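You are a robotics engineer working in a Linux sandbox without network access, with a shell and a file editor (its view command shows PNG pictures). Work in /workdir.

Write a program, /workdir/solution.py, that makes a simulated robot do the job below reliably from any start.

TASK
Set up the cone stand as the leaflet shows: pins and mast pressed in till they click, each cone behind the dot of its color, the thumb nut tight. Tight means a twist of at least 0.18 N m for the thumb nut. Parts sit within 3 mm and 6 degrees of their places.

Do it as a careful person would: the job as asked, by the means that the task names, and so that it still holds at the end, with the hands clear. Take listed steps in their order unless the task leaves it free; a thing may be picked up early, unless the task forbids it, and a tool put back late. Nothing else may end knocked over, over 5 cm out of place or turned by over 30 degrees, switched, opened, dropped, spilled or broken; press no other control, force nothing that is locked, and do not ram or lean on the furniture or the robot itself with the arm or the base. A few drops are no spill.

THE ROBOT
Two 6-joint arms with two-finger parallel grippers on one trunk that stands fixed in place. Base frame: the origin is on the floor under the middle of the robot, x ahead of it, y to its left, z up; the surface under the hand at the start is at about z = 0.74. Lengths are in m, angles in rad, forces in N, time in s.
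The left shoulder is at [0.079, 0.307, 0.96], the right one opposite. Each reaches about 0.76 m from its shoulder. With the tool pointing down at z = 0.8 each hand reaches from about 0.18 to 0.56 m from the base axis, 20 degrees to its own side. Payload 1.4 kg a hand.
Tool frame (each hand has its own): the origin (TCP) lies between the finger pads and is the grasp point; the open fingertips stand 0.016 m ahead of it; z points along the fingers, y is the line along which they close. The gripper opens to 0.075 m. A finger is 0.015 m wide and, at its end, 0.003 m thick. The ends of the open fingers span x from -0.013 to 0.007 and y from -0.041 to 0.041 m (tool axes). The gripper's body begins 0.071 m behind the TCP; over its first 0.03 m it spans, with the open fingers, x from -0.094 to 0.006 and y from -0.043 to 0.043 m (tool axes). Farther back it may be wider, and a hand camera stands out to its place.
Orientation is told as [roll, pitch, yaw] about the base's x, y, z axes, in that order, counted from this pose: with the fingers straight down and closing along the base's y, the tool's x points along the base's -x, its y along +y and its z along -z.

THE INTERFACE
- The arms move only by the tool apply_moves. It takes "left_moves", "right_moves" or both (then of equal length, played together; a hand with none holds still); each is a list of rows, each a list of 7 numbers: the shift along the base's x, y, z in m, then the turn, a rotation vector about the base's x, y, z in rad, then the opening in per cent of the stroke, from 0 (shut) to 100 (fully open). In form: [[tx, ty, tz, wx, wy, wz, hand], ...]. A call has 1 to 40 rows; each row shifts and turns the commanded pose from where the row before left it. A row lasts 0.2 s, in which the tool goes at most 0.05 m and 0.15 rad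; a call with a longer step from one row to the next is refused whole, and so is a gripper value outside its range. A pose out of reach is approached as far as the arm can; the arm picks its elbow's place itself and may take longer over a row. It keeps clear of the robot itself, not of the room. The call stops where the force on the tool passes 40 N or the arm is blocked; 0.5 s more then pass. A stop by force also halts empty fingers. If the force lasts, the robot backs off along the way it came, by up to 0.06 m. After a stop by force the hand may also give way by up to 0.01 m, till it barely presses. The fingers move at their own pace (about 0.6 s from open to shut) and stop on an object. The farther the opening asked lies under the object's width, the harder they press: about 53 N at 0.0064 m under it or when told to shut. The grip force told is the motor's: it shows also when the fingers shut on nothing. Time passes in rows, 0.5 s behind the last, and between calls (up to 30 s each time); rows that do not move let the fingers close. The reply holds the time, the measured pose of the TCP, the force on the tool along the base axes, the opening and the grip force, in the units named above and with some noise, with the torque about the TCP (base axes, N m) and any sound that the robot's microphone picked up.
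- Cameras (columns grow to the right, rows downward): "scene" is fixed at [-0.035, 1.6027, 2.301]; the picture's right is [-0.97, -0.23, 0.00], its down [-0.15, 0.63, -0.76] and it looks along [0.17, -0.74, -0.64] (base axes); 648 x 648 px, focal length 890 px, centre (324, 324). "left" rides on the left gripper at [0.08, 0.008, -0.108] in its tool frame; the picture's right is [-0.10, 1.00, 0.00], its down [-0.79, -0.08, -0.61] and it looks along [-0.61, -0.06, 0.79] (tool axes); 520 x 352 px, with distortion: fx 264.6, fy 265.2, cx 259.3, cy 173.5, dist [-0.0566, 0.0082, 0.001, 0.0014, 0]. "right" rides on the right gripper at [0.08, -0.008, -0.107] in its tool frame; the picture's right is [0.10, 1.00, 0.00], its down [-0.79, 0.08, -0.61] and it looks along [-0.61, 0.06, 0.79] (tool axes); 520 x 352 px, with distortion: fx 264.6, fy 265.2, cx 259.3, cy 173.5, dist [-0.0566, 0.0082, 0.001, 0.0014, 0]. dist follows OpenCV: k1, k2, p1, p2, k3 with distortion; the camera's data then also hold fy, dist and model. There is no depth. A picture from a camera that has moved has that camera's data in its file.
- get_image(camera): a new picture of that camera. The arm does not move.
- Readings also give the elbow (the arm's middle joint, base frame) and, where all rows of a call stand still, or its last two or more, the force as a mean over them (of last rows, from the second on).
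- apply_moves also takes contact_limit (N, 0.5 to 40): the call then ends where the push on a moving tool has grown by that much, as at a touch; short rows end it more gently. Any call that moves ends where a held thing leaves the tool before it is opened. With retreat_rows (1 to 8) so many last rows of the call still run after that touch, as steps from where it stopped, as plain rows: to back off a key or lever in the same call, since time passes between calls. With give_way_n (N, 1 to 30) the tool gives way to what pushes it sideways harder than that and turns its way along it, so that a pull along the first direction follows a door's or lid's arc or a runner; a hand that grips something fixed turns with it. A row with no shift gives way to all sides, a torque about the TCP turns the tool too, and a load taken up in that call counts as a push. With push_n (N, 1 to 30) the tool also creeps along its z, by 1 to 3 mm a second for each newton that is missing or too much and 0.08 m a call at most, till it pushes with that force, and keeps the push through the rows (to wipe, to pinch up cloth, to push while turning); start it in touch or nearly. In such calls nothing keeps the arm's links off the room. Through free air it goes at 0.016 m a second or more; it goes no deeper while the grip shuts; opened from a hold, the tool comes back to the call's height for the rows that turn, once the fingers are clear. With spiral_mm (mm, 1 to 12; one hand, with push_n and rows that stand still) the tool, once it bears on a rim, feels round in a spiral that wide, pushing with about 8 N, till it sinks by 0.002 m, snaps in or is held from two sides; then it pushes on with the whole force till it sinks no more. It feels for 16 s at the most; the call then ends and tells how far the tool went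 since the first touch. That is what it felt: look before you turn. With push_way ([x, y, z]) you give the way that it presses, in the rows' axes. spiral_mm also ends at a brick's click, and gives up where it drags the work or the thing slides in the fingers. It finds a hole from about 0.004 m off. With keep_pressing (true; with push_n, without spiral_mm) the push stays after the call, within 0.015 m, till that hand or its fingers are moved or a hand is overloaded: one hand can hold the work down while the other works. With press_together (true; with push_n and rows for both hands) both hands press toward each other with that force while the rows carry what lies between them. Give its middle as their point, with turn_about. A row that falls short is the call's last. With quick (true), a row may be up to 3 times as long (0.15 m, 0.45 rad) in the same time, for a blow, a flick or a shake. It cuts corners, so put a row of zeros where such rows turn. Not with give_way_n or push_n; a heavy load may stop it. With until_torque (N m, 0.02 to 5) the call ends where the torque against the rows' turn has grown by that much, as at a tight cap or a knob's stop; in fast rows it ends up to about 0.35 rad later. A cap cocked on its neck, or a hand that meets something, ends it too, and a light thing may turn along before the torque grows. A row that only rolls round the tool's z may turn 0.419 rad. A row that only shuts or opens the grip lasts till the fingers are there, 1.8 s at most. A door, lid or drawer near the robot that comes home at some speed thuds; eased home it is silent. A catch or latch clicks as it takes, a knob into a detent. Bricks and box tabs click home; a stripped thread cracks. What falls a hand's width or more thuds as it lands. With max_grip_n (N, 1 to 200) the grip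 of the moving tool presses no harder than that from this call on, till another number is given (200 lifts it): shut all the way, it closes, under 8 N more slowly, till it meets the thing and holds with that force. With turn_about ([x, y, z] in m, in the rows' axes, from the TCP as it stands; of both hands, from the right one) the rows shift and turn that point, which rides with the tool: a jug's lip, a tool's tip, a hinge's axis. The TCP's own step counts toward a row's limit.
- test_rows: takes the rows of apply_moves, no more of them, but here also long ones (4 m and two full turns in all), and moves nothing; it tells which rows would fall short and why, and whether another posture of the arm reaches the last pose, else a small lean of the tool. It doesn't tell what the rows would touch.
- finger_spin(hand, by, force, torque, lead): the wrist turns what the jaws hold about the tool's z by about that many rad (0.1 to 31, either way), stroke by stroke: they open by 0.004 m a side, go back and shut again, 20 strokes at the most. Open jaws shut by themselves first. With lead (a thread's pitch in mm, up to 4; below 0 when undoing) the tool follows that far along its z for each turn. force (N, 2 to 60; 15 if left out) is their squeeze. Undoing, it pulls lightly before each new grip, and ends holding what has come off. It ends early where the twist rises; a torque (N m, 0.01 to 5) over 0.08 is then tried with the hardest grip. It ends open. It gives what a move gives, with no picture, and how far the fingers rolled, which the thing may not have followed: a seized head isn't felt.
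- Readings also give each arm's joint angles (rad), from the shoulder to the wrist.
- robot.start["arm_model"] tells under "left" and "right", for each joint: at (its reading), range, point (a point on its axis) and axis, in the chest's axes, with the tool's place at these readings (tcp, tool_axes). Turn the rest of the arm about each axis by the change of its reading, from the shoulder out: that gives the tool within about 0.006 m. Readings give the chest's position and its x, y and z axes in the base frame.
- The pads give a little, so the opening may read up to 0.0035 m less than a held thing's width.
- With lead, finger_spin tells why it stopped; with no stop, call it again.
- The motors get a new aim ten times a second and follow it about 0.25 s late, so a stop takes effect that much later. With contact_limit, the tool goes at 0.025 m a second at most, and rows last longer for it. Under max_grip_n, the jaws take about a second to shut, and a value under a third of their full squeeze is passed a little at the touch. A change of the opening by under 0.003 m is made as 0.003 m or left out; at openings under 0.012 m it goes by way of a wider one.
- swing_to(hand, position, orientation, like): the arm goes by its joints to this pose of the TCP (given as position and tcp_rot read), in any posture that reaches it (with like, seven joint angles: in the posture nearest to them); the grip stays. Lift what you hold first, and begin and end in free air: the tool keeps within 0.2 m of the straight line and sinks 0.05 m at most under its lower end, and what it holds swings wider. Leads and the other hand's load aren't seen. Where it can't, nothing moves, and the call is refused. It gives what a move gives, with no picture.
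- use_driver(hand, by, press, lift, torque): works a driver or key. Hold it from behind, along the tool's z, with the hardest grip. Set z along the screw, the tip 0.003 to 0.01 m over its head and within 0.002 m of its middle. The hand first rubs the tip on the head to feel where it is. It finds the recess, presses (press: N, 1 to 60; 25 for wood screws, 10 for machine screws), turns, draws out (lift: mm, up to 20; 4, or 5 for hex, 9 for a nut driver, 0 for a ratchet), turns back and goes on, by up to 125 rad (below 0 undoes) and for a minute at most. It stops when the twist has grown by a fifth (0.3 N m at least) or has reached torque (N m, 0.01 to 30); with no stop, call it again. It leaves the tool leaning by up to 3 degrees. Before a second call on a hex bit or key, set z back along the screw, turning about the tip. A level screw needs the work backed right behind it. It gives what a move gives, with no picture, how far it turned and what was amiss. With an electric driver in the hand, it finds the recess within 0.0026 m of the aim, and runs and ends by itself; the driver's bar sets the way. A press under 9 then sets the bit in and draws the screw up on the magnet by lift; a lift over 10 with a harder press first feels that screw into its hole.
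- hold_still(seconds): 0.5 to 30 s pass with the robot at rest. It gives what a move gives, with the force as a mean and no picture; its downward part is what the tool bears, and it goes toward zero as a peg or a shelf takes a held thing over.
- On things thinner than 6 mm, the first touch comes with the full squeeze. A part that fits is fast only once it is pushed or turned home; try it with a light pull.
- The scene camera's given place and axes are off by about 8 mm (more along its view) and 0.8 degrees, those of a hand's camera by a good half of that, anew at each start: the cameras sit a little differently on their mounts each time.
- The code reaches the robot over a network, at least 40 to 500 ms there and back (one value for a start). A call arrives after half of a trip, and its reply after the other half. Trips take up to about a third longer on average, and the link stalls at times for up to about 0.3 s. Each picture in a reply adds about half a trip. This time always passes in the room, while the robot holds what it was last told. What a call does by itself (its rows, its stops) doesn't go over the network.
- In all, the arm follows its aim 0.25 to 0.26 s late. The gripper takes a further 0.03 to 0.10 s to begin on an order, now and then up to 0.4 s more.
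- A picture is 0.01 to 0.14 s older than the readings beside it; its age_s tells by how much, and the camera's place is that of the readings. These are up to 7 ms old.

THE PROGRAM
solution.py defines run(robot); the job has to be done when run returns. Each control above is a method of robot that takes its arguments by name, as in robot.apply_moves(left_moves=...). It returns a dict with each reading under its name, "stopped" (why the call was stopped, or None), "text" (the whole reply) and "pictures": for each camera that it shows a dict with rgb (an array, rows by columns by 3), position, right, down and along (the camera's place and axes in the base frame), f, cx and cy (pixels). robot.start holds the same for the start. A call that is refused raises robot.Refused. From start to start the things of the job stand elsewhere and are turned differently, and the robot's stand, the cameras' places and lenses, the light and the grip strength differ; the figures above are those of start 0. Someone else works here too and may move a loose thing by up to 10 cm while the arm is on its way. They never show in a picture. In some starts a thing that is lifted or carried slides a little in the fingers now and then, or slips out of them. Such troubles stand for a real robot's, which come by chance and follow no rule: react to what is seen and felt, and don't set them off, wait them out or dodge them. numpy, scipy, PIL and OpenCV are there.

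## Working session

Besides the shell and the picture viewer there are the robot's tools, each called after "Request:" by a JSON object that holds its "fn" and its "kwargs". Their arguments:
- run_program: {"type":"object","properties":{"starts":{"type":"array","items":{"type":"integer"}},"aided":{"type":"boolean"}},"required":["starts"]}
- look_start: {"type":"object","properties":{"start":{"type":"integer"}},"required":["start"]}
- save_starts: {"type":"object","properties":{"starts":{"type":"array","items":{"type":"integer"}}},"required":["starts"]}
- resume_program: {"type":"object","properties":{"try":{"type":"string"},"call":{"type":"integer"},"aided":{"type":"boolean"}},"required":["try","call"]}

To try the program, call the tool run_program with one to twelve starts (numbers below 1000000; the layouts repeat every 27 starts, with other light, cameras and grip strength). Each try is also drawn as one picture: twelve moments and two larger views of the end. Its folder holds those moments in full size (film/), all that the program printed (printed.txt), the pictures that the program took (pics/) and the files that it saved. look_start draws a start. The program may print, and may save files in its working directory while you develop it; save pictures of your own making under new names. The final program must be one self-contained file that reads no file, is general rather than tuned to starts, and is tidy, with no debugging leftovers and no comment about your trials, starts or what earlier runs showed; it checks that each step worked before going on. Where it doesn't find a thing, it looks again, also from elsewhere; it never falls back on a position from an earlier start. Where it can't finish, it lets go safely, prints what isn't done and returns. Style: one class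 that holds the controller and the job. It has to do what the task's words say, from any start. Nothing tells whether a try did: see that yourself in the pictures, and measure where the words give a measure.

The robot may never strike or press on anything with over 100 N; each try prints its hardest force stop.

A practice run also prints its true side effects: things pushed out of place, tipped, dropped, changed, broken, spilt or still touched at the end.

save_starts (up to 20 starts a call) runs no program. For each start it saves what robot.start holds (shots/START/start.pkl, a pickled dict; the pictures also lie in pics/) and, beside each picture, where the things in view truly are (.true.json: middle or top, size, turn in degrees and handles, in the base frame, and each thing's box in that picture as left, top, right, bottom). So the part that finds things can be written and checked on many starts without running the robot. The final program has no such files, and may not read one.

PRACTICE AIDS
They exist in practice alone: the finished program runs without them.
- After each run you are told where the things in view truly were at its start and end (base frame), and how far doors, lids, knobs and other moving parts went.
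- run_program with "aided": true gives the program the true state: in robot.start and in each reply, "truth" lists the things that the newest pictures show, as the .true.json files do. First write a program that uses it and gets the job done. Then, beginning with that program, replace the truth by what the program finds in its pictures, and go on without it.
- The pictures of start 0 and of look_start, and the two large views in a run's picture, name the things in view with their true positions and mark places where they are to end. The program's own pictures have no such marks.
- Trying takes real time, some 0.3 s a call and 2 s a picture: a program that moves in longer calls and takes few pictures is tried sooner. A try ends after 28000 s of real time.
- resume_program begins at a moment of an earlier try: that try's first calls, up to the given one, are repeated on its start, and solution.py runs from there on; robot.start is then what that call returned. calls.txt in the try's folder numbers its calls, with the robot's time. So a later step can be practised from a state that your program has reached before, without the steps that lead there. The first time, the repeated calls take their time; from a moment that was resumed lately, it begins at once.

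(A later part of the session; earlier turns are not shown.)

```bash
cd /workdir && cat src/c_parts.py
```

```text
# ------------------------------------------------------------------------------------ parts
# A part's frame lies in the middle of its underside, with z up; the bar runs along its y.

# The stacked convex pieces of each kind: half x, half y, lower and upper radius, low, high (mm).
SHAPES = {'pin': [(0, 0, 4, 4, 0, 12), (0, 0, 6, 6, 12, 79), (0, 0, 6, 4, 79, 82)],
          'mast': [(6, 6, 0, 0, 0, 169), (0, 0, 2.8, 2.8, 169, 190)],
          'holder': [(0, 0, 26.5, 26.5, 0, 3.7), (0, 0, 21.2, 17.6, 3.7, 30)],
          'cone': [(0, 0, 27.3, 20.4, 9, 75), (0, 0, 14.3, 14.3, 75, 86)],
          'bar': [(11, 122, 0, 0, 0, 16)],
          'nut': [(0, 0, 11.8, 11.8, 0, 15)],
          'rack': [(15, 115, 0, 0, 0, 16)],
          'block': [(20, 20, 0, 0, 0, 30)],
          'base': [(66, 146, 0, 0, 0, 21)],
          'socket': [(15, 15, 0, 0, 0, 24)]}
# Circles on a kind's top: y, radius (mm) and shade.
RINGS = {'pin': [(0, 4, -1)], 'holder': [(0, 6.7, 1)], 'cone': [(0, 11.9, 1)], 'nut': [(0, 3.5, 1), (0, 11.85, 0)],
         'bar': [(y, 5, -1) for y in (-108, -36, 36, 108)] + [(0, 3.3, 1)],
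         'rack': [(y, 4.4, 1) for y in (-90, -30, 30, 90)]}
SHADES = {'holder': 1, 'nut': 1}
SUNK = {('pin', 'rack'): 11.9, ('pin', 'base'): 11.9, ('mast', 'rack'): 30, ('mast', 'base'): 24}
RACK_SEATS = {'pin': [shift(0, y, 0.004) for y in (0.09, 0.03, -0.03, -0.09)], 'mast': [shift(0.08, 0.03)]}


def piece_corners(half_x, half_y, lower, upper, low, high):
    count = 32 if lower else 4
    angles = (np.arange(count) + 0.5) * 2 * math.pi / count
    out = np.c_[np.cos(angles), np.sin(angles)]
    return np.vstack([np.c_[np.sign(out) * (half_x, half_y) + radius * out, np.full(count, z)]
                      for radius, z in ((lower, low), (upper, high))]) * MM


def creases(piece, eye, spacing):
    """The edges between two faces of a box that both show well from an eye."""
    middle, half = piece.mean(0), np.ptp(piece, axis=0) / 2
    corner, beyond = middle + np.sign(eye - middle) * half, abs(eye - middle) - half
    rows = []
    for along, one, two in ((0, 1, 2), (1, 0, 2), (2, 0, 1)):
        if min(beyond[one] * half[two], beyond[two] * half[one]) > 0.75 * spacing * norm(corner - eye):
            end = corner - 2 * (corner - middle) * np.eye(3)[along]
            rows.append(line(corner, end, int(norm(np.cross(end - corner, unit(corner + end - 2 * eye))) / spacing)))
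    return rows


def silhouette(kind):
    """The outline of a kind as seen from an eye: its rings, and its pieces' rims and creases."""
    pieces = [piece_corners(*piece) for piece in SHAPES[kind]]
    if kind == 'nut':    # it is wider between its chamfers
        pieces = [np.vstack(pieces + [piece_corners(0, 0, 12.6, 12.6, 1.2, 13.8)])]
    top = SHAPES[kind][-1][-1] * MM

    def outline(eye):
        ahead = unit(UP * top / 2 - eye)
        across = unit(np.cross(ahead, (0.123, 0.456, 0.789)))
        spacing = norm(UP * top / 2 - eye) / 130

        def flat(points):
            return (points - eye) @ np.c_[np.cross(ahead, across), across] / np.maximum(
                (points - eye) @ ahead, 1e-3)[:, None]

        rims = [piece[cv2.convexHull(np.float32(100 * flat(piece)), returnPoints=False)[:, 0]]
                for piece in pieces]
        rings = [(np.array([0, y * MM, top]), radius * MM, shade) for y, radius, shade in RINGS.get(kind, ())
                 if eye[2] - top > 0.15 * norm(eye)]
        rows = [arc(centre, radius, int(5 * radius / spacing) + 1, shade) for centre, radius, shade in rings]
        rows += [row for piece in pieces if len(piece) == 8 for row in creases(piece, eye, spacing)]
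        for rim in rims:
            edges = np.roll(rim, -1, 0) - rim
            lengths = norm(np.cross(edges, unit(rim - eye)))
            ends = np.cumsum(lengths)
            at = np.arange(spacing / 2, ends[-1], spacing)
            index = np.searchsorted(ends, at)
            points = rim[index] + edges[index] * (1 - (ends[index] - at) / lengths[index])[:, None]
            free = np.minimum(ends[index] - at, at - ends[index] + lengths[index]) > (
                0.5 * spacing * (len(rim) < 9))
            for centre, radius, _ in rings:
                free &= norm(points - centre) > 1.05 * radius
            for other in rims:
                if other is not rim:
                    walls = unit(np.cross(other - eye, np.roll(other, -1, 0) - eye))
                    free &= ((points - eye) @ walls.T).max(1) > 0.4 * spacing
            rows.append(np.c_[points, unit(edges[index]), np.full(len(at), SHADES.get(kind, 0))][free])
        return np.vstack(rows)

    return outline


def filling(kind):
    """Balls (x, y, z, radius) that fill a kind."""
    balls = []
    for half_x, half_y, radius, _, low, high in SHAPES[kind]:
        size = min(half_x + radius, (high - low) / 2, 12)
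        inner = piece_corners(max(half_x - size, 0), 0, max(radius - size, 1e-3), 0, 0, 0)[:32:4] / MM
        balls += [(x, y + along, z, size) for x, y, _ in np.unique(inner.round(1) + 0.0, axis=0)
                  for along in np.linspace(-1, 1, 1 + half_y // 10) * max(half_y - size, 0)
                  for z in np.linspace(low + size, high - size, max(1, int((high - low) / size / 1.5)))]
    return np.array(balls) * MM


OUTLINES = {kind: silhouette(kind) for kind in SHAPES}
HULLS = {kind: np.vstack([piece_corners(*piece) for piece in SHAPES[kind]]) for kind in SHAPES}
BALLS = {kind: filling(kind) for kind in SHAPES}


class Part:
    """A thing of the job.  It lies loose, sits in a parent or is held by a hand."""

    def __init__(self, kind, colour=None, parent=None, seat=None):
        self.kind, self.colour, self.done = kind, colour, False
        self.frame, self.last = None, (0.4, 0.0, TABLE)    # no frame: it is lost
        self.parent, self.seat = parent, seat              # seat: its pose in the parent's frame
        self.place, self.moves, self.refits = None, 0, 0   # place: the one that it has gone into
        self.hand, self.grip = None, None                  # grip: its pose in the tool's frame
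        self.hold, self.doubt = None, None                 # the grip without the arm's error, its covariance
        self.holds, self.origin = [], None                 # the first grip, squared and not; the tool's pose then


def outline_of(part, sunk=None):
    """A part's outline without what is sunk in its parent."""
    sunk = SUNK.get((part.kind, part.parent and part.parent.kind), -1) * MM if sunk is None else sunk
    return lambda eye: (lambda rows: rows[rows[:, 2] >= sunk])(OUTLINES[part.kind](eye))


def balls_at(frame, balls):
    return np.c_[carry(frame, balls[:, :3]), balls[:, 3]]


def blocks_of(part):
    if lies(part.frame):
        return [block(shift(x, y), 0, 0, radius, z - radius, z + radius)
                for x, y, z, radius in balls_at(part.frame, BALLS[part.kind])]
    blocks = []
    for half_x, half_y, radius, _, low, high in np.array(SHAPES[part.kind]) * MM:
        middle = part.frame @ shift(z=(low + high) / 2)
        rise = (high - low) / 2 + abs(middle[2, :2]) @ (half_x + radius, half_y + radius)
        blocks.append(block(middle, half_x, half_y, radius, middle[2, 3] - rise, middle[2, 3] + rise))
    return blocks


# ---------------------------------------------------------------------------------- finding

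# Against the base's cream: log of red and of blue over green, tolerance, least and most green.
TINTS = {'dark': (-0.04, 0.12, 0.2, 0.0, 0.42), 'wood': (0.27, -0.12, 0.18, 0.1, 0.62),
         'teal': (-0.75, 0.1, 0.35, 0.2, 1.2), 'yellow': (0.24, -1.15, 0.55, 0.2, 1.0),
         'green': (-0.67, -0.44, 0.33, 0.15, 0.9), 'red': (1.15, 0.1, 0.6, 0.05, 0.6),
         'blue': (-0.58, 0.6, 0.33, 0.1, 0.7), 'steel': (-0.03, 0.095, 0.055, 0.42, 3.0)}
# For each kind: its tint, and the height, half x, half y and radius of its middle section (mm).
SECTIONS = {'holder': ('dark', 14, 0, 0, 20), 'nut': ('dark', 11, 0, 0, 11), 'cone': (None, 35, 0, 0, 22),
            'bar': ('teal', 15, 9, 120, 0), 'rack': ('wood', 16, 13, 113, 0)}
# The same for the kinds that can fall over, as they lie along y; and how far up them that middle is, and their tilt.
FALLEN_SECTIONS = {'cone': (None, 24, 20, 30, 3), 'pin': ('steel', 6, 4, 38, 0), 'mast': ('steel', 6, 4, 82, 0)}
FALLEN = {kind: shift(z=FALLEN_SECTIONS[kind][1] * MM) @ nudge((0, 0, 0, -tilt * DEG, 0, 0)) @ shift(z=-middle * MM)
          for kind, middle, tilt in (('cone', 42, 95.5), ('pin', 44, 90), ('mast', 85, 90))}
TRAY_HALF, CELL = 0.13, 0.004
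CELLS = np.stack(np.meshgrid(np.arange(0.1, 0.86, CELL), np.arange(-0.76, 0.76, CELL), indexing='ij'), -1)


def tint_mask(shot, tint):
    red, blue, tolerance, least, most = TINTS[tint]
    r, g, b = np.moveaxis((shot.smooth + 1) / shot.hand.cream, 2, 0)
    near = np.hypot(np.log(r / g) - red, np.log(b / g) - blue) < tolerance
    return np.float32(near & (g > least) & (g < most))


def best_patches(layer, half_x, half_y, radius, yaws, count):
    """Level poses, best first, where a map of the cells shows a rounded rectangle."""
    size = int((math.hypot(half_x, half_y) + radius) / CELL) + 6
    x, y = np.mgrid[-size:size + 1, -size:size + 1] * CELL
    scores = []
    for yaw in yaws:
        out = np.hypot(np.maximum(abs(x * math.cos(yaw) + y * math.sin(yaw)) - half_x, 0),
                       np.maximum(abs(y * math.cos(yaw) - x * math.sin(yaw)) - half_y, 0)) - radius
        inside, around = out <= 0, (out > 2 * CELL) & (out < 5 * CELL)
        scores.append(cv2.filter2D(np.float32(layer), -1, inside / inside.sum() - 0.6 * around / around.sum()))
    best, frames = np.max(scores, 0), []
    while len(frames) < count and best.max() > 0.25:
        i, j = np.unravel_index(best.argmax(), best.shape)
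        frames.append(shift(*CELLS[i, j]) @ spin(yaws[np.argmax([s[i, j] for s in scores])]))
        best[norm(CELLS - CELLS[i, j]) < 1.5 * (half_x + radius)] = 0
    return frames


def likely_places(views, ground, tint, section):
    """Poses on a map of the ground's heights, best first, where the views agree on a patch of a tint and size."""
    height, half_x, half_y, radius = np.array(section) * MM
    points, votes, sights = np.dstack([CELLS, ground + height]), 0, 0
    for shot, hidden in views:
        pixels = project(shot, points)
        weight = in_view(shot, pixels, hidden) / norm(points - place_of(shot.camera)) ** 2
        votes, sights = votes + weight * sample(tint_mask(shot, tint), pixels), sights + weight
    frames = best_patches(votes / (sights + 0.3), half_x, half_y, radius, np.arange(-90, 90, 4 if half_y else 180) * DEG, 4)
    return [shift(z=on_map(ground, place_of(frame))) @ frame for frame in frames]


def sight_of(shot, hidden, outline, frame):
    """How well an outline at a pose shows in a shot: its visible points times their share."""
    if carry(inverse(shot.camera), place_of(frame))[2] < 0.02:
        return 0.0
    seen = in_view(shot, trace(shot, frame, outline)[1], hidden)
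    return seen.sum() * seen.mean()


def match(view, outline, frame, offsets, doubt):
    """Fits an outline in a view, starting at the best of the shifted poses."""
    start = best_shift([view], [frame], outline, offsets)
    return fit_outline(view, outline, start, doubt, (5, 4, 3, 2, 2))


def fuse(fits):
    """One pose from fits in several shots, whose cameras are each a little off."""
    fits = sorted(fits, key=lambda fit: -fit.share)
    best, information, pull = fits[0], 0, 0
    for fit in fits:
        if fit.share >= 0.7 * best.share and norm(gap(best.frame, fit.frame)[:3]) < 0.02:
            lever = transport(inverse(fit.frame) @ fit.shot.camera)
            weight = np.linalg.inv(4 * fit.doubt + lever @ spread(*[0.002] * 3, *[0.01] * 3) @ lever.T)
            information, pull = information + weight, pull + weight @ gap(best.frame, fit.frame)
    return Record(frame=best.frame @ nudge(np.linalg.solve(information, pull)),
                  share=np.mean([fit.share for fit in fits[:2]]))


def ground_colours(views):
    """The ground's brightness and warmth in each cell, as logarithms."""
    points = np.dstack([CELLS, np.full(CELLS.shape[:2], TRAY)])
    layers = []
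    for shot, hidden in views:
        pixels = project(shot, points)
        red, green, blue = np.moveaxis(np.log((sample(shot.smooth, pixels) + 1) / shot.hand.cream), 2, 0)
        layers.append(np.ma.array([green, red - blue], mask=[~in_view(shot, pixels, hidden)] * 2))
    middle = np.ma.median(np.ma.stack(layers), 0)
    nearest = tuple(distance_transform_edt(np.ma.getmaskarray(middle[0]), return_indices=True)[1])
    return np.dstack([cv2.medianBlur(np.float32(layer.data[nearest]), 5) for layer in middle])


def ground_map(colours, base):
    """The trays' poses and, for each cell, whether it is bare table and whether it is in a tray."""
    around = carry(base, frame_lines(0 * UP, 0.095, 0.16, (20, 10))[:, :3])
    light, warmth = np.moveaxis(colours - np.median(on_map(colours, around), 0), 2, 0)
    trays = best_patches(warmth < -0.18, TRAY_HALF, TRAY_HALF, 0, np.arange(-30, 31) * DEG, 2)
    points = np.dstack([CELLS, np.zeros(CELLS.shape[:2])])
    out = np.min([np.ones(light.shape)] + [abs(carry(inverse(tray), points)[..., :2]).max(-1) - TRAY_HALF
                                           for tray in trays], 0)
    alike, steps = np.exp(-(light / 0.4) ** 2 - (warmth / 0.1) ** 2), []
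    for slope in np.linspace(-0.2, 0.2, 41):
        depth = CELLS[..., 0] + slope * CELLS[..., 1]
        for edge in np.arange(0.13, base[0, 3] - 0.04, CELL):
            band = (abs(depth - edge) < 4 * CELL) & (abs(CELLS[..., 1]) < 0.5) & (out > 0.01)
            steps.append(((alike[band] - 0.4) @ np.sign(depth[band] - edge), slope, edge))
    _, slope, edge = max(steps)
    bare = (abs(warmth) < 0.075) & (CELLS[..., 0] + slope * CELLS[..., 1] > edge) & (out > 0.008)
    return trays, bare, out < 0


def rim_blocks(tray):
    return [block(tray @ spin(k * math.pi / 2) @ shift(TRAY_HALF + 2 * MM), 2 * MM, TRAY_HALF, 0, TABLE, RIM)
            for k in range(4)]


def on_map(layer, points):
    index = np.clip(np.round((points[..., :2] - CELLS[0, 0]) / CELL), 0, np.array(layer.shape[:2]) - 1).astype(int)
    return layer[index[..., 0], index[..., 1]]


def clutter_blocks(known, behind):
    """Blocks along the rims of whatever hides the ground behind a line, such as the leaflet."""
    unknown = cv2.morphologyEx(np.uint8(~known), cv2.MORPH_OPEN, np.ones((9, 9), np.uint8))
    inner = cv2.erode(unknown, np.ones((7, 7), np.uint8))
    rim = (inner > cv2.erode(inner, np.ones((13, 13), np.uint8))) & (CELLS[..., 0] > behind)
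    return [block(shift(x, y), 0, 0, 0.02, TABLE, TABLE + 0.17) for x, y in CELLS[::6, ::6][rim[::6, ::6]]
            if math.hypot(x - 0.06, abs(y) - 0.3) < 0.8]


# ----------------------------------------------------------------------------------- grasps

def grip_spec(height, ahead, width, wide, lift, force, weight, leans, azimuths=range(0, 360, 15), turns=None):
    """How a kind is held.

    The pads' middle lies at a height on it and ahead of the TCP; the fingers open wide, close to
    its width and lift it (all in mm).  The first of the leans is the best.  The hand may face along
    the azimuths in its frame, and it fits its place at the turns (all in degrees).
    """
    return Record(height=height * MM, ahead=ahead * MM, width=width * MM, wide=wide * MM, lift=lift * MM,
                  force=force, weight=weight, leans=leans, azimuths=azimuths, turns=turns or azimuths)


GRIPS = {'pin': grip_spec(62, 0, 11.5, 38, 24, 60, 0.1, (25, 18, 32, 38, 44, 50)),
         'holder': grip_spec(27, 0, 39, 54, 25, 30, 0.15, (12, 3, 20, 28, 35, 41, 46)),
         'cone': grip_spec(66, 0, 45, 66, 25, 20, 0.3, (15, 5, 23, 30, 36, 42, 48)),
         'mast': grip_spec(140, 0, 11.5, 38, 44, 60, 0.55, (18, 10, 25, 31, 37, 43, 49), range(0, 360, 90)),
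         'bar': grip_spec(12, 9, 22, 36, 30, 40, 0.3, (15, 5, 23, 30, 35, 40, 44), (90, 270), (0, 180)),
         'nut': grip_spec(11.5, 9, 25, 42, 30, 28, 0.05, (20, 12, 26, 32, 38, 44)),
         'socket': grip_spec(17, 4, 30, 56, 0, 50, 0.0, (20, 10, 28, 35, 41, 47), (0,))}
# Further grips, good only for fetching a part from where it is hard to reach: the lean (degrees), and how
# far past the part's middle the pads lie (mm).
BACKWARD = [(lean, 0) for lean in (-10, -18, -26, -34)]
FETCHING = {'holder': BACKWARD + [(41, -9), (46, -9), (50, -9), (54, -9)], 'cone': BACKWARD + [(54, 0), (54, -9), (62, -9)],
            'bar': [(-8, 0), *itertools.product((-8, 5, 20, 35), (-90, -45, 45, 90))], 'nut': BACKWARD + [(48, 0)]}
# Leans against a fallen part's own axis: those that it can be stood up with, and those good only for fetching it.
RIGHTING, LEVEL = (56, 50, 62, 68, -44, -50, -56), (75, 90, 105, 120, 135, -65, -80, -95, -110, -125)
HOVER = 0.012
# Where a part is tried, one after the other, against where it should fit: x, y and yaw on a widening spiral.
PECKS = [np.array([0.6 * MM * k ** 0.5 * math.cos(2.4 * k), 0.6 * MM * k ** 0.5 * math.sin(2.4 * k),
                   2.5 * DEG * math.sin(1.1 * k)]) for k in (0, 0, *range(19))]


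def plain_grip(part, lean, past=0):
    """An upright part's pose in the frame of a tool that holds it with a lean (degrees), past its middle (mm)."""
    spec = GRIPS[part.kind]
    return inverse(spin(spec.azimuths[0] * DEG) @ hand_pose((past * MM, 0, spec.height), 0, lean * DEG)
                   @ shift(z=-spec.ahead))


def between_pads(part, grip):
    """A part's pose in the tool's frame after the closing pads have squared and centred it."""
    height = shift(z=GRIPS[part.kind].height)
    point, up = carry(grip, place_of(height)) * (1, 0, 1), unit(grip[:3, 2] * (1, 0, 1))
    across = unit(np.cross(up, grip[:3, 0]))
    if SHAPES[part.kind][0][0]:
        across = max((0, 1, 0), (0, -1, 0), np.cross(up, (0, 1, 0)), np.cross(up, (0, -1, 0)), key=across.dot)
    return pose(point, np.c_[np.cross(across, up), across, up]) @ inverse(height)


def new_place(kind, parent, seat, entry=0, free=0, deep=0, lookouts=0, slack=3, colour=None):
    """Where a part goes: a seat in its parent's frame, or in the robot's for no parent.

    Counted from its seat up, the part first meets its counterpart at entry, stops sliding freely at
    free, and is safely in below deep.  The other hand watches from so many lookouts while it is
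    lined up to within the slack (all in mm).
    """
    return Record(kind=kind, parent=parent, seat=seat, entry=entry * MM, free=free * MM, deep=deep * MM,
                  lookouts=lookouts, slack=slack * MM, colour=colour)


def place_frame(place):
    return place.seat if place.parent is None else place.parent.frame @ place.seat
```

```bash
cd /workdir && cat src/e_see.py
```

```text
    # ---- finding the parts

    def survey(self):
        """Calibrates both arms, maps the ground and finds all parts."""
        for hand in self.hands:
            self.slide(hand, shift(z=1.01 - self.tool(hand)[2, 3]) @ self.tool(hand), 0.03)
        shots = []
        for hand in self.hands:
            self.seek_base(hand)
            shots += self.calibrate(hand, (0.36, 0.42, 0.48), 3)
            for view in HIGH_VIEWS:
                shots.append(self.high_view(hand, *view))
                self.see_base(shots[-1])
        self.study(shots)
        self.find_lost()
        self.places, self.ceiling = self.all_places(), TRAY
        for hand in self.hands[::-1]:
            self.park(self.other(hand))
            self.calibrate(hand, (0.2, 0.25), 3)

    def study(self, shots):
        for shot in shots:
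            self.mark_gripper(shot)
        for part in self.lost():
            self.identify(part, shots)
        colours = ground_colours([(shot, self.masked(shot)) for shot in shots])
        trays, self.bare, self.tray = ground_map(colours, self.base.frame)
        self.levels = np.where(self.tray, TRAY, TABLE)
        self.rims = [floor(TABLE - 0.01)] + [rim for tray in trays for rim in rim_blocks(tray)]
        self.clutter = clutter_blocks(self.bare | self.tray, self.base.frame[0, 3] + 0.12)

    def ground(self, points):
        """The height of what is under some points: the base, a tray or the table."""
        local = (points[..., :2] - self.base.frame[:2, 3]) @ self.base.frame[:2, :2]
        return np.where((abs(local) < BASE_HALF).all(-1), TABLE + BASE_TOP, on_map(self.levels, points))

    def lost(self):
        return [part for part in self.parts if part.frame is None and part.parent is None]

    def find_lost(self):
        """Looks from above for the parts whose places are not known, nearest views first."""
        if not self.lost():
            return
        near, shots = self.lost()[0].last, []

        def distance(hand, view):
            x, y, yaw, lean = view
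            ahead = 0.35 * math.tan((lean + 19) * DEG) - 0.1
            return math.hypot(x + ahead * math.cos(yaw * DEG) - near[0],
                              y + ahead * math.sin(yaw * DEG) + hand.side * near[1])

        for hand, view in sorted(itertools.product(self.hands, HIGH_VIEWS + MORE_VIEWS),
                                 key=lambda pair: distance(*pair))[:16]:
            self.park(self.other(hand))
            shots.append(self.high_view(hand, *view))
            if len(shots) % 2 == 0:
                for part in self.lost():
                    self.identify(part, shots[-6:])
                if not self.lost():
                    return
        raise RuntimeError(f'the {self.lost()[0].kind} is not found')

    def identify(self, part, shots):
        """Searches some shots for a lost part: on the whole table and, once it was handled, in the seats for it."""
        views, places, best, last = [(shot, self.masked(shot)) for shot in shots], [], (0.5, None, None), part.last
        if part.moves:
            places = [place for place in self.free_places(part.kind) if place.colour == part.colour] + self.rack_places(part)
        for place in places + [new_place(part.kind, None, frame) for frame in self.likely_frames(part, views)]:
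            sure = best[0] > 0.75 and not lies(best[2])
            if not sure and (place.parent is None or place.parent.frame is not None):
                part.parent, part.frame = place.parent, place_frame(place)
                fit = self.fit_resting(part, shots, 0.012 if place.parent is None else 0.002)
                if fit is not None and (share := fit.share - 0.15 * (place.parent is not None)) > best[0]:
                    best = share, place, fit.frame
        part.parent, part.frame, part.last = None, None, last
        _, place, frame = best
        if place is not None and place.parent is None:
            self.put(part, frame)
        elif place is not None:
            self.lodge(part, place, place.free)
            part.place = None if place.parent is self.rack else place

    def likely_frames(self, part, views):
        """Where the views suggest that a part stands or, once the job has begun, has fallen over."""
        searches = [(SECTIONS[part.kind], [np.eye(4)])] if part.kind in SECTIONS else []
        if part.kind in FALLEN and self.places:
            searches.append((FALLEN_SECTIONS[part.kind], [spin(way) @ FALLEN[part.kind] for way in (0, math.pi)]))
        return [frame @ posture for (tint, *section), postures in searches
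                for frame in likely_places(views, self.ground(CELLS), part.colour or tint, section) for posture in postures]

    def rack_places(self, part):
        """The rack's empty seats for a part."""
        taken = [place_of(other.seat) for other in self.parts if other.kind == part.kind and other.parent is self.rack]
        return [new_place(part.kind, self.rack, seat, SUNK[part.kind, 'rack'], 0, 8, 1, 1.0)
                for seat in RACK_SEATS.get(part.kind, ())
                if self.rack.frame is not None and all(norm(place_of(seat) - other) > 0.02 for other in taken)]

    def fit_resting(self, part, shots, reach):
        """Fits a part that is not held in its three best shots; None if none shows enough of it."""
        outline = outline_of(part)
        views = [(shot, self.masked(shot, part)) for shot in shots]
        sights = [sight_of(*view, outline, part.frame) for view in views]
        views = [views[k] for k in np.argsort(sights)[-3:] if sights[k] > max(12, 0.3 * max(sights))]
        if not views:
            return None
        tilt = 0.15 if part.parent is None and part.kind in ('holder', 'bar', 'nut') else 0.015
        middle = shift(z=SHAPES[part.kind][-1][-1] * MM / 2)
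        starts = [part.frame @ middle @ pose(rotation=turn((0, roll, 0))) @ inverse(middle)
                  for roll in ((0, -0.4, 0.4) if part.kind == 'bar' and part.parent is None else (0,))]
        offsets = grid(max(0.7 * MM, reach / 10), reach, reach, 0)
        doubt = spread(*np.minimum((0.005, 0.005, 0.003), 0.7 * reach), tilt, tilt, 0.06 if part.parent is None else 0.002)
        if lies(part.frame):    # one end may rest on something, which only several shots can tell
            lever = transport(inverse(part.frame) @ pose(place_of(part.frame @ middle)))
            doubt = lever @ (doubt + spread(0, 0, 0.005, 0.1, 0.1, 0) * (len(views) > 1)) @ lever.T
        return max((fuse([match(view, outline, start, offsets, doubt) for view in views]) for start in starts),
                   key=lambda fit: fit.share)

    def relocate(self, part, shot, reach):
        """Refits a part near where it was, and tells whether it is there; None if it is hidden.

        A slim part shows its distance badly, so what it stands in is fitted first.
        """
        if part.parent is self.rack and part.kind in RACK_SEATS:
            stand = self.block if part is self.mast else self.rack
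            fit = self.fit_resting(stand, [shot], reach)
            self.note(fit.share if fit else 0)
            if fit is not None and fit.share > 0.5:
                self.put(self.rack, fit.frame @ inverse(stand.frame) @ self.rack.frame)
                reach = 0.0015
        fit = self.fit_resting(part, [shot], reach)
        if fit is None:
            return None
        if fit.share > 0.45 and not part.place:
            self.put(part, fit.frame)
        return bool(fit.share > 0.45)

    def check_surroundings(self, shot):
        """Raises if a loose part that should show in a shot has been moved."""
        moved = []
        for part in self.parts:
            if part.kind not in SECTIONS or part.frame is None or part.parent or part.hand:
                continue
            if not 0.03 < carry(inverse(shot.camera), place_of(part.frame))[2] < 0.35:
                continue
            _, pixels, normals, _ = trace(shot, part.frame, outline_of(part))
            pixels = pixels - 5 * normals
            seen = in_view(shot, pixels, self.masked(shot, part))
            if seen.sum() > 25 and seen.mean() > 0.4:
                tinted = sample(tint_mask(shot, part.colour or SECTIONS[part.kind][0]), pixels)[seen].mean()
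                if tinted < 0.35 and self.relocate(part, shot, 0.012) is False:
                    moved.append(part)
        for part in moved:
            self.forget(part)
        if moved:
            raise RuntimeError(f'the {moved[0].kind} has been moved')

    # ---- measuring a held part

    def landmarks(self, shot, subject, lever):
        """Sights of the base and of the other parts fixed to it; lever(frame) gives their levers."""
        sights = [sighting(shot, self.masked(shot), base_outline, self.base.frame, lever(self.base.frame))]
        done = [part for part in self.parts if part.done]
        for part in [self.socket] + done:
            covered = any(other.kind == 'cone' and norm(other.frame[:2, 3] - part.frame[:2, 3]) < 0.01 for other in done)
            if part.kind in ('socket', 'pin', 'mast', 'bar') and part is not subject and not covered:
                sights.append(sighting(shot, self.masked(shot, part), outline_of(part), part.frame, lever(part.frame)))
        return [sight for sight in sights if sight_of(shot, sight.hidden, sight.outline, sight.frame) > 1]

    def fit_against_stand(self, part, frame, doubt, shots, outline):
        """Fits a part along with the stand in some shots, whose cameras are each a little off.

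        The unknowns are six-vectors: the part's move, then each shot's tool's error.  A held part
        shares the error of the last shot, which is its own hand's.
        """
        count, tools = len(shots), [self.tool(shot.hand, shot.q) for shot in shots]

        def lever(index, at, by):
            return np.kron(np.eye(count + 1)[index], transport(inverse(at) @ by))

        own = lever(0, frame, frame)
        whole = own + lever(count, frame, tools[-1]) if part.hand else own
        sights, marks = [], []
        for k, (shot, tool) in enumerate(zip(shots, tools), 1):
            hidden = shot.hidden if shot.hand is part.hand else self.masked(shot, part)
            sights.append(sighting(shot, hidden, outline, frame, whole - lever(k, frame, tool)))
            marks += self.landmarks(shot, part, lambda at: -lever(k, at, tool))
        step, after = adjust(sights + marks, block_diag(doubt, *[TOOL_DOUBT] * count))
        return Record(frame=frame @ nudge(whole @ step), step=step[:6], doubt=after[:6, :6], marks=marks,
                      shares=[sight.share for sight in sights if sight.count > 12] or [0.0])

    def fit_held(self, part, shots, outline):
        """Fits a held part where it was held, and also seeks it as having slid or turned in the fingers."""
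        tool, lever, slim = self.tool(part.hand), transport(inverse(part.hold)), part.kind in RACK_SEATS
        roll, pitch = (0.01, 0.03) if slim else (0.04, 0.05)
        loose = lever @ spread(0.002, 0.001, 0.003, roll, pitch, roll) @ lever.T
        start = tool @ part.hold
        fit = self.fit_against_stand(part, start, loose if part.doubt is None else part.doubt + 0.1 * loose, shots, outline)
        if slim or min(fit.shares) < 0.8:
            holds = [part.hold] + [hold for hold in part.holds if norm(gap(hold, part.hold)[3:]) > 6 * DEG]
            frames = [tool @ pose(rotation=turn((0, angle * DEG, 0))) @ hold for hold in holds for angle in range(-24, 25, 2)]
            axis = fit.frame[:3, 2]
            offsets = np.array([aside * np.cross(tool[:3, 1], axis) + along * axis for aside in range(-6, 7)
                                for along in np.arange(-45 if slim else -18, 18.1, 1.5)]) * MM
            views = [(shot, shot.hidden if shot.hand is part.hand else self.masked(shot, part)) for shot in shots]
            slid = best_shift(views, frames, outline, offsets)
            wide = self.fit_against_stand(part, slid, loose, shots, outline)
            self.note('   wide', np.round(fit.shares, 2).tolist(), np.round(wide.shares, 2).tolist(), gap(fit.frame, wide.frame) * ((1000,) * 3 + (57,) * 3))
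            margin = 0.04 if slim and gap(fit.frame, wide.frame)[2] < -8 * MM else 0.1
            if np.mean(wide.shares) > np.mean(fit.shares) + margin:
                fit, start = wide, slid
        if max(fit.shares) > 0.6:
            part.hold = inverse(tool) @ start @ nudge(fit.step)
            part.doubt = 2 * fit.doubt if len(shots) > 1 else part.doubt
        return fit

    def measure(self, part, place=None, lookouts=(), most=1):
        """Measures a held part against its place, with its own camera and from the nearest lookouts."""
        hand, witness, shots, sunk = part.hand, self.other(part.hand), [], -1
        for lookout in sorted(lookouts, key=lambda tool: norm(gap(self.tool(witness), tool)))[:most]:
            if norm(gap(self.tool(witness), lookout)[:3]) > 0.02:
                self.travel(witness, lookout)
            shots.append(self.look(witness))
        self.check_hold(hand)
        shots.append(self.look(hand))
        if place is not None and place.parent is not None:
            for shot in shots:
                self.see_base(shot)
            for shot in shots:
                self.mark_gripper(shot)
            if part.kind in RACK_SEATS:
                sunk = place.entry - self.height(part, place)
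        part.frame = self.tool(hand) @ part.grip
        fit = self.fit_held(part, shots, outline_of(part, sunk))
        count, hits = sum(mark.count for mark in fit.marks), sum(mark.hits for mark in fit.marks)
        self.note('measure', part.kind, np.round(fit.shares, 2).tolist(), f'marks {hits}/{count}', 'grip', gap(part.frame, fit.frame) * ((1000,) * 3 + (57,) * 3))
        if place is not None and place.parent is not None and count > 60 and hits < 0.4 * count:
            raise RuntimeError('the stand does not show where it was')
        if max(fit.shares) < 0.4:
            raise RuntimeError(f'the {part.kind} does not show in the fingers')
        part.frame, part.grip = fit.frame, inverse(self.tool(hand)) @ fit.frame

    def lookouts(self, part, place, seated):
        """Poses for the other hand from which its camera sees a held part, its place and the base; and their worth."""
        if not place.lookouts:
            return [], math.inf
        hand, witness = part.hand, self.other(part.hand)
        meeting = carry(place_frame(place), UP * place.entry)
        target = meeting - UP * min(0.08, 0.45 * max(0.0, meeting[2] - TABLE - 0.09))
        hover = self.joints_for(hand, shift(z=place.entry + 3 * MM) @ seated)
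        arm = [hover] + [q for tool in (shift(z=place.entry + 0.035) @ seated, seated, seated @ shift(z=-0.05))
                         if (q := self.joints(hand, tool)) is not None]
        blocks = self.part_blocks([self.base, self.socket, place.parent, self.mast])
        balls, options = self.balls(hand, hover, load=part is self.bar), []
        for tool in self.view_poses(witness, target, (0.19, 0.23, 0.27, 0.32, 0.38), (5, 17, 28, 38, 46),
                                    range(-90, 91, 10), arm):
            eye = place_of(tool @ witness.mount)
            ray = np.c_[np.linspace(target, eye, 36)[2:29], np.zeros(27)]
            if min(clearance(ray, blocks), apart(ray, balls)) > 0.004:
                way, shot = unit(eye - meeting), self.foresee(witness, tool, hover)
                base, held = (in_view(shot, trace(shot, *subject)[1]) for subject in (
                    (self.base.frame, base_outline), (self.tool(hand, hover) @ part.grip, OUTLINES[part.kind])))
                shown = 0.2 * (base.mean() + held.mean()) + 0.4 * min(1.0, held.sum() / 25)
                options.append(Record(tool=tool, way=way, cost=norm(eye - meeting) + 0.3 * way[2] - shown))
        own = [carry(self.tool(hand, hover), place_of(hand.mount)) - meeting] * (place.lookouts == 1)

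        def worth(chosen):
            ways = [math.atan2(way[1], way[0]) for way in own + [option.way for option in chosen]]
            crossing = abs(math.sin(ways[0] - ways[1])) if len(ways) == 2 else 0.0
            return min(0.8, crossing) - sum(option.cost for option in chosen)

        while True:
            best = max(itertools.combinations(options, min(place.lookouts, len(options))), key=worth)
            barred = [option.way for option in best
                      if self.route(witness, witness.q, self.joints(witness, option.tool)) is None]
            if not barred:
                return [option.tool for option in best], worth(best)
            options = [option for option in options if norm(option.way - barred[0]) > 0.1]
```

```bash
cd /workdir && cat src/f_plan.py; cat t50.py t51.py
```

```text
    # ---- planning a grasp

    def grasp_pose(self, part, way):
        """The tool's pose for taking a part.

        A way gives the hand's azimuth in the part's frame, its lean, its roll, the share of the part's
        tilt that it follows, and how far past the part's middle it grips.
        """
        spec, tipped = GRIPS[part.kind], np.cross(UP, part.frame[:3, 2])
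        level = turn(-unit(tipped) * tilt_of(part.frame) * (1 - way.follow * (tilt_of(part.frame) > 5 * DEG)))
        frame = pose(carry(part.frame @ spin(way.azimuth), (way.past, 0, spec.height)), level @ part.frame[:3, :3])
        tool = (frame @ spin(way.azimuth) @ pose(rotation=turn((way.roll, 0, 0)))
                @ hand_pose((0, 0, 0), 0, way.lean) @ shift(z=-spec.ahead))
        tips = balls_at(tool, hand_balls(spec.wide)[:FINGER_BALLS])
        up, low = frame[:3, 2], TABLE + 2 * MM
        if lies(frame):
            up, low = UP, min(self.ground(place_of(frame)), frame[2, 3] - FALLEN_SECTIONS[part.kind][1] * MM)
        return pose(up * max(0.0, low - (tips[:, 2] - tips[:, 3]).min())) @ tool

    def ease(self, hand, tools, opening, others, own, least=None):
        """Up to 1: how much room the joints and the hand have at all of some poses; 0 if too little.

        Only the gripper's body has to keep clear of the blocks called own.
        """
        poses, least = [], least or self.least
        for tool in tools:
            poses.append(self.joints(hand, tool))
            if joint_room(poses[-1]) < 0.25 * least:
                return 0.0
        worst = 1.0
        for q in poses:
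            balls = self.balls(hand, q, opening, False)
            worst = min(worst, joint_room(q) / 0.2, clearance(balls, others) / 0.015,
                        clearance(balls[FINGER_BALLS:], own) / 0.015)
            if balls[0, 0] < 0.33:    # the robot keeps off its own body by its readings
                worst = min(worst, clearance(balls_at(forward(hand.side, q)[0], hand_balls(opening)), TRUNK) / 0.015 - 0.33)
            if worst < least:
                return 0.0
        return worst * (1 - 0.04 * abs(poses[0][5]) - 0.1 * abs(poses[0][4] - math.pi / 2))

    def surroundings(self, part, place=None):
        """The blocks of other things, and those of a part and of what it sits in or goes into."""
        parent = part.parent if place is None else place.parent
        spot = (part.frame if place is None else place_frame(place))[:2, 3]
        near = [p for p in self.parts if p is part or p.frame is not None and parent is not None and (
            p is self.base is parent or p.kind != 'rack' and norm(p.frame[:2, 3] - spot) < 0.01)]
        if place is None and parent is None and self.ground(carry(part.frame, UP * GRIPS[part.kind].height)) > RIM:
            near.append(self.base)
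        own = [piece for p in near if p is not part or place is None for piece in blocks_of(p)]
        return np.array(self.blocks(near)), np.array([floor(TRAY - 0.004)] + self.rims + own)

    def taking(self, hand, part, way, others, own, least=None):
        """The ease of a grasp; it is less near a tray's rim, out of the camera's sight, or like one that failed."""
        spec, tool = GRIPS[part.kind], self.grasp_pose(part, way)
        tools = [tool, shift(z=spec.lift) @ tool, tool @ shift(z=-0.045), tool @ shift(z=-0.09)]
        raised = (tool[2, 3] - carry(part.frame, UP * spec.height)[2]) * lies(part.frame)
        ease = 0.0 if raised > 0.011 else self.ease(hand, tools, spec.wide, others, own, least) * (1 - 10 * raised)
        if ease == 0:
            return ease
        if tool[2, 3] < RIM + 0.04:
            tips = np.vstack([balls_at(tool, hand_balls(width)[:FINGER_BALLS]) for width in (spec.wide, spec.width)])
            ease *= np.clip(0.6 + clearance(tips, self.rims) / 0.01, 0.25, 1)
        for start, loss in ((tools[2], 0.8), (tools[3], 0.4)) if tool[0, 3] < 0.3 else ():
            if clearance(np.linspace([*place_of(start @ hand.mount), 0], [*place_of(tool), 0], 16), TRUNK) < 0.003:
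                ease *= loss
        misses = [gap(failed, tool) for other, failed in self.failures if other is hand]
        return ease * 0.3 ** sum(norm(miss[:3]) < 0.02 and norm(miss[3:]) < 12 * DEG for miss in misses)

    def styles(self, part, fetching):
        """Each hand's name with each lean and offset that it may hold a part with."""
        grips = [(lean, 0) for lean in GRIPS[part.kind].leans] + FETCHING.get(part.kind, []) * fetching
        if lies(part.frame):
            grips = [(lean, 0) for lean in RIGHTING + LEVEL * fetching]
        return [(hand.name, *grip) for hand in self.hands for grip in grips]

    def takings(self, part, fetching=False):
        """For each style: the ease of the best way to take a part, and that way."""
        spec, blocks, found = GRIPS[part.kind], self.surroundings(part), {}
        fits = [(1, 0)] + [(0.5, 0), (0, 0)] * (tilt_of(part.frame) > 5 * DEG)
        fits += [(1, roll) for roll in (-9, 9, -17, 17) + (-24, 24) * fetching if part.parent is None]
        for name, lean, past in self.styles(part, fetching):
            hand, best = self.hands[name == 'right'], (0.0, None)
            for follow, roll in fits:
                worth = 1 - (abs(roll) + (1 - follow) * tilt_of(part.frame) / DEG) / 30
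                for azimuth in spec.azimuths if worth > best[0] else ():
                    way = Record(azimuth=azimuth * DEG, lean=lean * DEG, follow=follow, roll=roll * DEG, past=past * MM)
                    best = max(best, (worth * self.taking(hand, part, way, *blocks), way), key=lambda pair: pair[0])
            found[name, lean, past] = best
        return found

    def settings(self, hand, part, grip, place):
        """The ease of setting a part down at a place, for each turn about the place's z."""
        spec, blocks, eases = GRIPS[part.kind], self.surroundings(part, place), {}
        for angle in spec.turns:
            tool = place_frame(place) @ spin(angle * DEG) @ inverse(grip)
            tools = [tool, shift(z=place.entry + HOVER) @ tool, tool @ shift(z=-0.05)]
            askew = lies(place.seat) and abs(tool[2, 1]) > 0.15
            eases[angle] = 0.0 if askew else self.ease(hand, tools, spec.width + 0.014, *blocks)
        return eases

    @staticmethod
    def widest_stroke(eases):
        """The longest run of turns (degrees, lowest and highest) that are all easy."""
        runs = [list(run) for easy, run in itertools.groupby(range(-360, 360, 15), lambda a: eases[a % 360] > 0.35)
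                if easy]
        longest = max(runs, key=len, default=[0])
        return longest[0], longest[-1]

    def leaving(self, part, place):
        """A function that tells, for a style, the ease of the best way to set a part down at a place."""
        return functools.lru_cache(None)(lambda name, *grip: max(
            self.settings(self.hands[name == 'right'], part, plain_grip(part, *grip), place).values()))

    def softness(self, hand, tool, point):
        """How far the command has to lead for each newton that a point is pressed down with."""
        q = self.joints_for(hand, tool)
        pressing = q + lead_for(hand.side, q, point, -UP)
        return norm(place_of(forward(hand.side, pressing)[0]) - place_of(forward(hand.side, q)[0]))

    def firm_plan(self, part):
        """The grasp of a part in its place that presses it best, or turns it farthest at a stroke."""
        plans = []
        for (name, lean, _), (ease, way) in self.takings(part).items():
            hand = self.hands[name == 'right']
            if ease > 0 and part is self.nut:
                low, high = self.widest_stroke(self.settings(hand, part, plain_grip(part, lean), part.place))
                middle = Record(azimuth=(low + high) / 2 * DEG, lean=lean * DEG, follow=1, roll=0, past=0)
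                way = middle if self.taking(hand, part, middle, *self.surroundings(part)) else way
                ease = min(ease, 0.5) * min(high - low, 165) / 165 * (1 - 0.012 * lean)
            elif ease > 0:
                ease = min(ease, 0.5) * MM / self.softness(hand, self.grasp_pose(part, way), place_of(part.frame))
            plans.append(Record(part=part, hand=hand, way=way, ease=ease))
        best = max(plans, key=lambda plan: plan.ease)
        if best.ease == 0:
            raise RuntimeError(f'there is no way to fasten the {part.kind}')
        return best

    def pair_up(self, part, place, takings, leaving):
        """The best plan that takes a part to a place; its ease is 0 if there is none."""
        def ease(style):
            _, lean, past = style
            worth = max(0.4, 1 - 0.012 * abs(lean - GRIPS[part.kind].leans[0])) * (0.85 - 0.003 * abs(past) if past else 1)
            return takings[style][0] and min(takings[style][0], leaving(*style)) * worth

        style = max(takings, key=ease)
        return Record(part=part, place=place, hand=self.hands[style[0] == 'right'], way=takings[style][1], ease=ease(style))

    def next_plan(self, parts, places):
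        """Shares places out among parts and chooses what to do first: far places before near ones."""
        takings = [self.takings(part) for part in parts]
        leavings = [self.leaving(parts[0], place) for place in places]
        table = [[self.pair_up(part, place, taking, leaving) for place, leaving in zip(places, leavings)]
                 for part, taking in zip(parts, takings)]
        choices = [[row[k] for row, k in zip(table, order)] for order in itertools.permutations(range(len(places)))]
        plans = max((plans for plans in choices if all(p.part.colour == p.place.colour for p in plans)),
                    key=lambda plans: sum(math.log(plan.ease + 0.01) for plan in plans))
        return max(plans, key=lambda plan: (
            min(plan.ease, 0.4), round(norm(place_of(place_frame(plan.place)) - shoulder(plan.hand.side)), 2),
            plan.ease))

    def spare_places(self, part, keep_out=()):
        """Places on the ground where a part can be set down: standing or, if it has fallen over, lying."""
        seats = [] if part.kind in RACK_SEATS else self.free_seats(part, np.eye(4), keep_out)[:20]
        for yaw in (0, 90, 180, 270) if lies(part.frame) else ():
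            seats += self.free_seats(part, spin(yaw * DEG) @ FALLEN[part.kind], keep_out)[:5]
        return [new_place(part.kind, None, seat) for seat in seats]

    def free_seats(self, part, posture, keep_out):
        """Poses on free, level ground for a part in a posture, the best first."""
        half = abs(carry(posture, HULLS[part.kind]))[:, :2].max(0)
        reach = np.int32(np.minimum(half + 0.008, 0.75 * half + 0.015) / CELL) * 2 + 1
        blocks, spots = np.array(self.clutter + self.part_blocks([part]) + list(keep_out)), []
        for ground, height in ((self.bare, TABLE), (self.tray, TRAY)):
            level = cv2.erode(np.uint8(ground), np.ones(reach, np.uint8))[::3, ::3] > 0
            for x, y in CELLS[::3, ::3][level]:
                away = math.hypot(x - 0.06, abs(y) - 0.3)
                if 0.24 < away < 0.55:
                    room = clearance(balls_at(shift(x, y, height) @ posture, BALLS[part.kind]), blocks)
                    if room > 0.012:
                        spots.append((abs(away - 0.36) + 0.25 * abs(y) + 0.2 * norm(part.frame[:2, 3] - (x, y))
                                      - 4 * min(room, 0.045), x, y, height))
        chosen = []
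        for _, *spot in sorted(spots):
            if all(math.dist(spot, other) > 0.045 for other in chosen):
                chosen.append(spot)
        return [shift(*spot) @ posture for spot in chosen]

    def spare_place(self, part):
        """Where a held part can be put down for now; as a last resort, just where it was taken."""
        places = self.rack_places(part) + self.spare_places(part) + [new_place(part.kind, None, part.origin @ part.grip)]
        for self.least, place in itertools.product((ROOMY, BARELY), places):
            if max(self.settings(part.hand, part, part.grip, place).values()) > 0:
                return place
        raise RuntimeError(f'there is no place to put the {part.kind} down')

    def spare_plan(self, part, places, keep_out=()):
        """A plan that sets a part down on the ground, from where it can reach one of its places; or None."""
        takings = {style: taking for style, taking in self.takings(part, True).items() if taking[0] > 0}
        onward = [self.leaving(part, place) for place in places]
        origin, best = part.frame, None
        for place in self.spare_places(part, keep_out) if takings else ():
            plan = self.pair_up(part, place, takings, self.leaving(part, place))
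            if plan.ease > (best.ease if best else 0) and places:
                part.frame = place.seat
                again = self.takings(part)
                plan.ease = min(plan.ease, max(self.pair_up(part, None, again, leaving).ease for leaving in onward))
                part.frame = origin
            if best is None or plan.ease > best.ease:
                best = plan
            if best.ease > 0.55:
                break
        return best if best and best.ease > 0 else None

    def clearing_plan(self, part):
        """A plan that takes away what keeps the hands from a part, or None.  The mast waits in its socket."""
        near = [other for other in self.parts if other is not part and other.kind in ORDER[1:] and not other.place
                and other.moves < 3 and norm(other.frame[:2, 3] - part.frame[:2, 3]) < 0.25]
        for other in sorted(near, key=lambda other: norm(other.frame[:2, 3] - part.frame[:2, 3])):
            frame, other.frame = other.frame, None
            helps = any(ease for ease, _ in self.takings(part, True).values())
            other.frame = frame
            if helps:
                plan = (self.next_plan([other], self.free_places('mast')) if other is self.mast
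                        else self.spare_plan(other, [], [block(part.frame, 0, 0, 0.14, TABLE, TABLE + 0.1)]))
                if plan and plan.ease > 0:
                    return plan
        return None

    def best_move(self, parts, places):
        """The plan for the next of some parts, or for a move that makes it easier."""
        plan = self.next_plan(parts, places)
        if plan.ease < 0.35 and plan.part.moves < 2 or plan.ease == 0 and plan.part.moves < 6:
            spare = self.spare_plan(plan.part, [place for place in places if place.colour == plan.part.colour])
            if spare and spare.ease > 1.4 * plan.ease:
                return spare
        return plan if plan.ease > 0 else self.clearing_plan(plan.part) or plan
from off import *
def fallen(run):
    L=load(run)['shots'];s=from_cp(f'runs/{run}/cp_02_seen.pkl');R=[r for r in L if r['tag'].endswith('search')]
    T={}
    for r in R:
        for t in r['truth']: T[t['name'],tuple(np.round(t['centre'][:2],2))]=t
    b=[t for t in T.values() if 'stand base' in t['name']][0]
    G=s.base.frame@inverse(shift(*b['centre'][:2],TABLE)@spin((b['yaw']+90)*DEG))
    for h in s.hands: h.load=None
    for p in s.parts:
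        if p.hand: p.hand=None;p.frame=None
    return s,R,[dict(t,at=carry(G,t['centre'])) for t in T.values() if .7<t['centre'][2]<.9]
if __name__=='__main__':
  np.set_printoptions(precision=2)
  for run in sorted(glob.glob('runs/033_*')):
    s,R,T=fallen(run[5:]);shots=[toshot(s,r,True) for r in R]
    for t in T:
        if t['tilt']>60 and t['size'][0]<.02:
            v=[]
            for sh in shots:
                px=project(sh,t['at'][None]+grid(.002,.002,.002,0))
                if in_view(sh,px,s.masked(sh)).all() and norm(place_of(sh.camera)-t['at'])<.5:
                    r,g,b=((sample(sh.smooth,px)+1)/sh.hand.cream).mean(0);v.append((np.log(r/g),np.log(b/g),g))
            if v: print(run[9:],t['name'],len(v),*np.percentile(v,(20,50,80),axis=0).T)
from t50 import *
np.set_printoptions(precision=0)
for run in sorted(glob.glob('runs/'+sys.argv[1])):
    s,R,T=fallen(run[5:]);shots=[toshot(s,r,True) for r in R]
    for p in s.lost():
        if p.kind=='rack' or p.kind=='mast' and not p.moves: continue
        near=np.array(p.last);order=sorted(shots,key=lambda sh:norm((on_level(sh,np.array([[260,110.]]),TABLE)[0]-near)[:2]));t0=time.time()
        for k in range(2,17,2):
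            s.identify(p,order[max(0,k-6):k])
            if p.frame is not None: break
        c=[t for t in T if (t['name'].startswith(p.colour) if p.colour else KINDS.get(t['name'])==p.kind)]
        if p.frame is None: print(run[9:],p.kind,'NOT FOUND',[(t['at']*1000,t['tilt']) for t in c if t['tilt']>30 or p.kind!='pin']);continue
        mid=carry(p.frame,UP*SHAPES[p.kind][-1][-1]*MM/2)
        if not c: print(run[9:],p.kind,'FALSE',mid*1000);continue
        t=min(c,key=lambda t:norm(t['at']-mid));ax=p.frame[:3,2];fit=s.fit_resting(p,order[max(0,k-6):k],.004)
        print(run[9:],p.kind,'k',k,'err',(mid-t['at'])*1000,f"tilt {tilt_of(p.frame)/DEG:.0f}/{t['tilt']} dir {math.atan2(ax[1],ax[0])/DEG:.0f} share {fit.share:.2f} {time.time()-t0:.0f}s",'seat' if p.parent else '')
```

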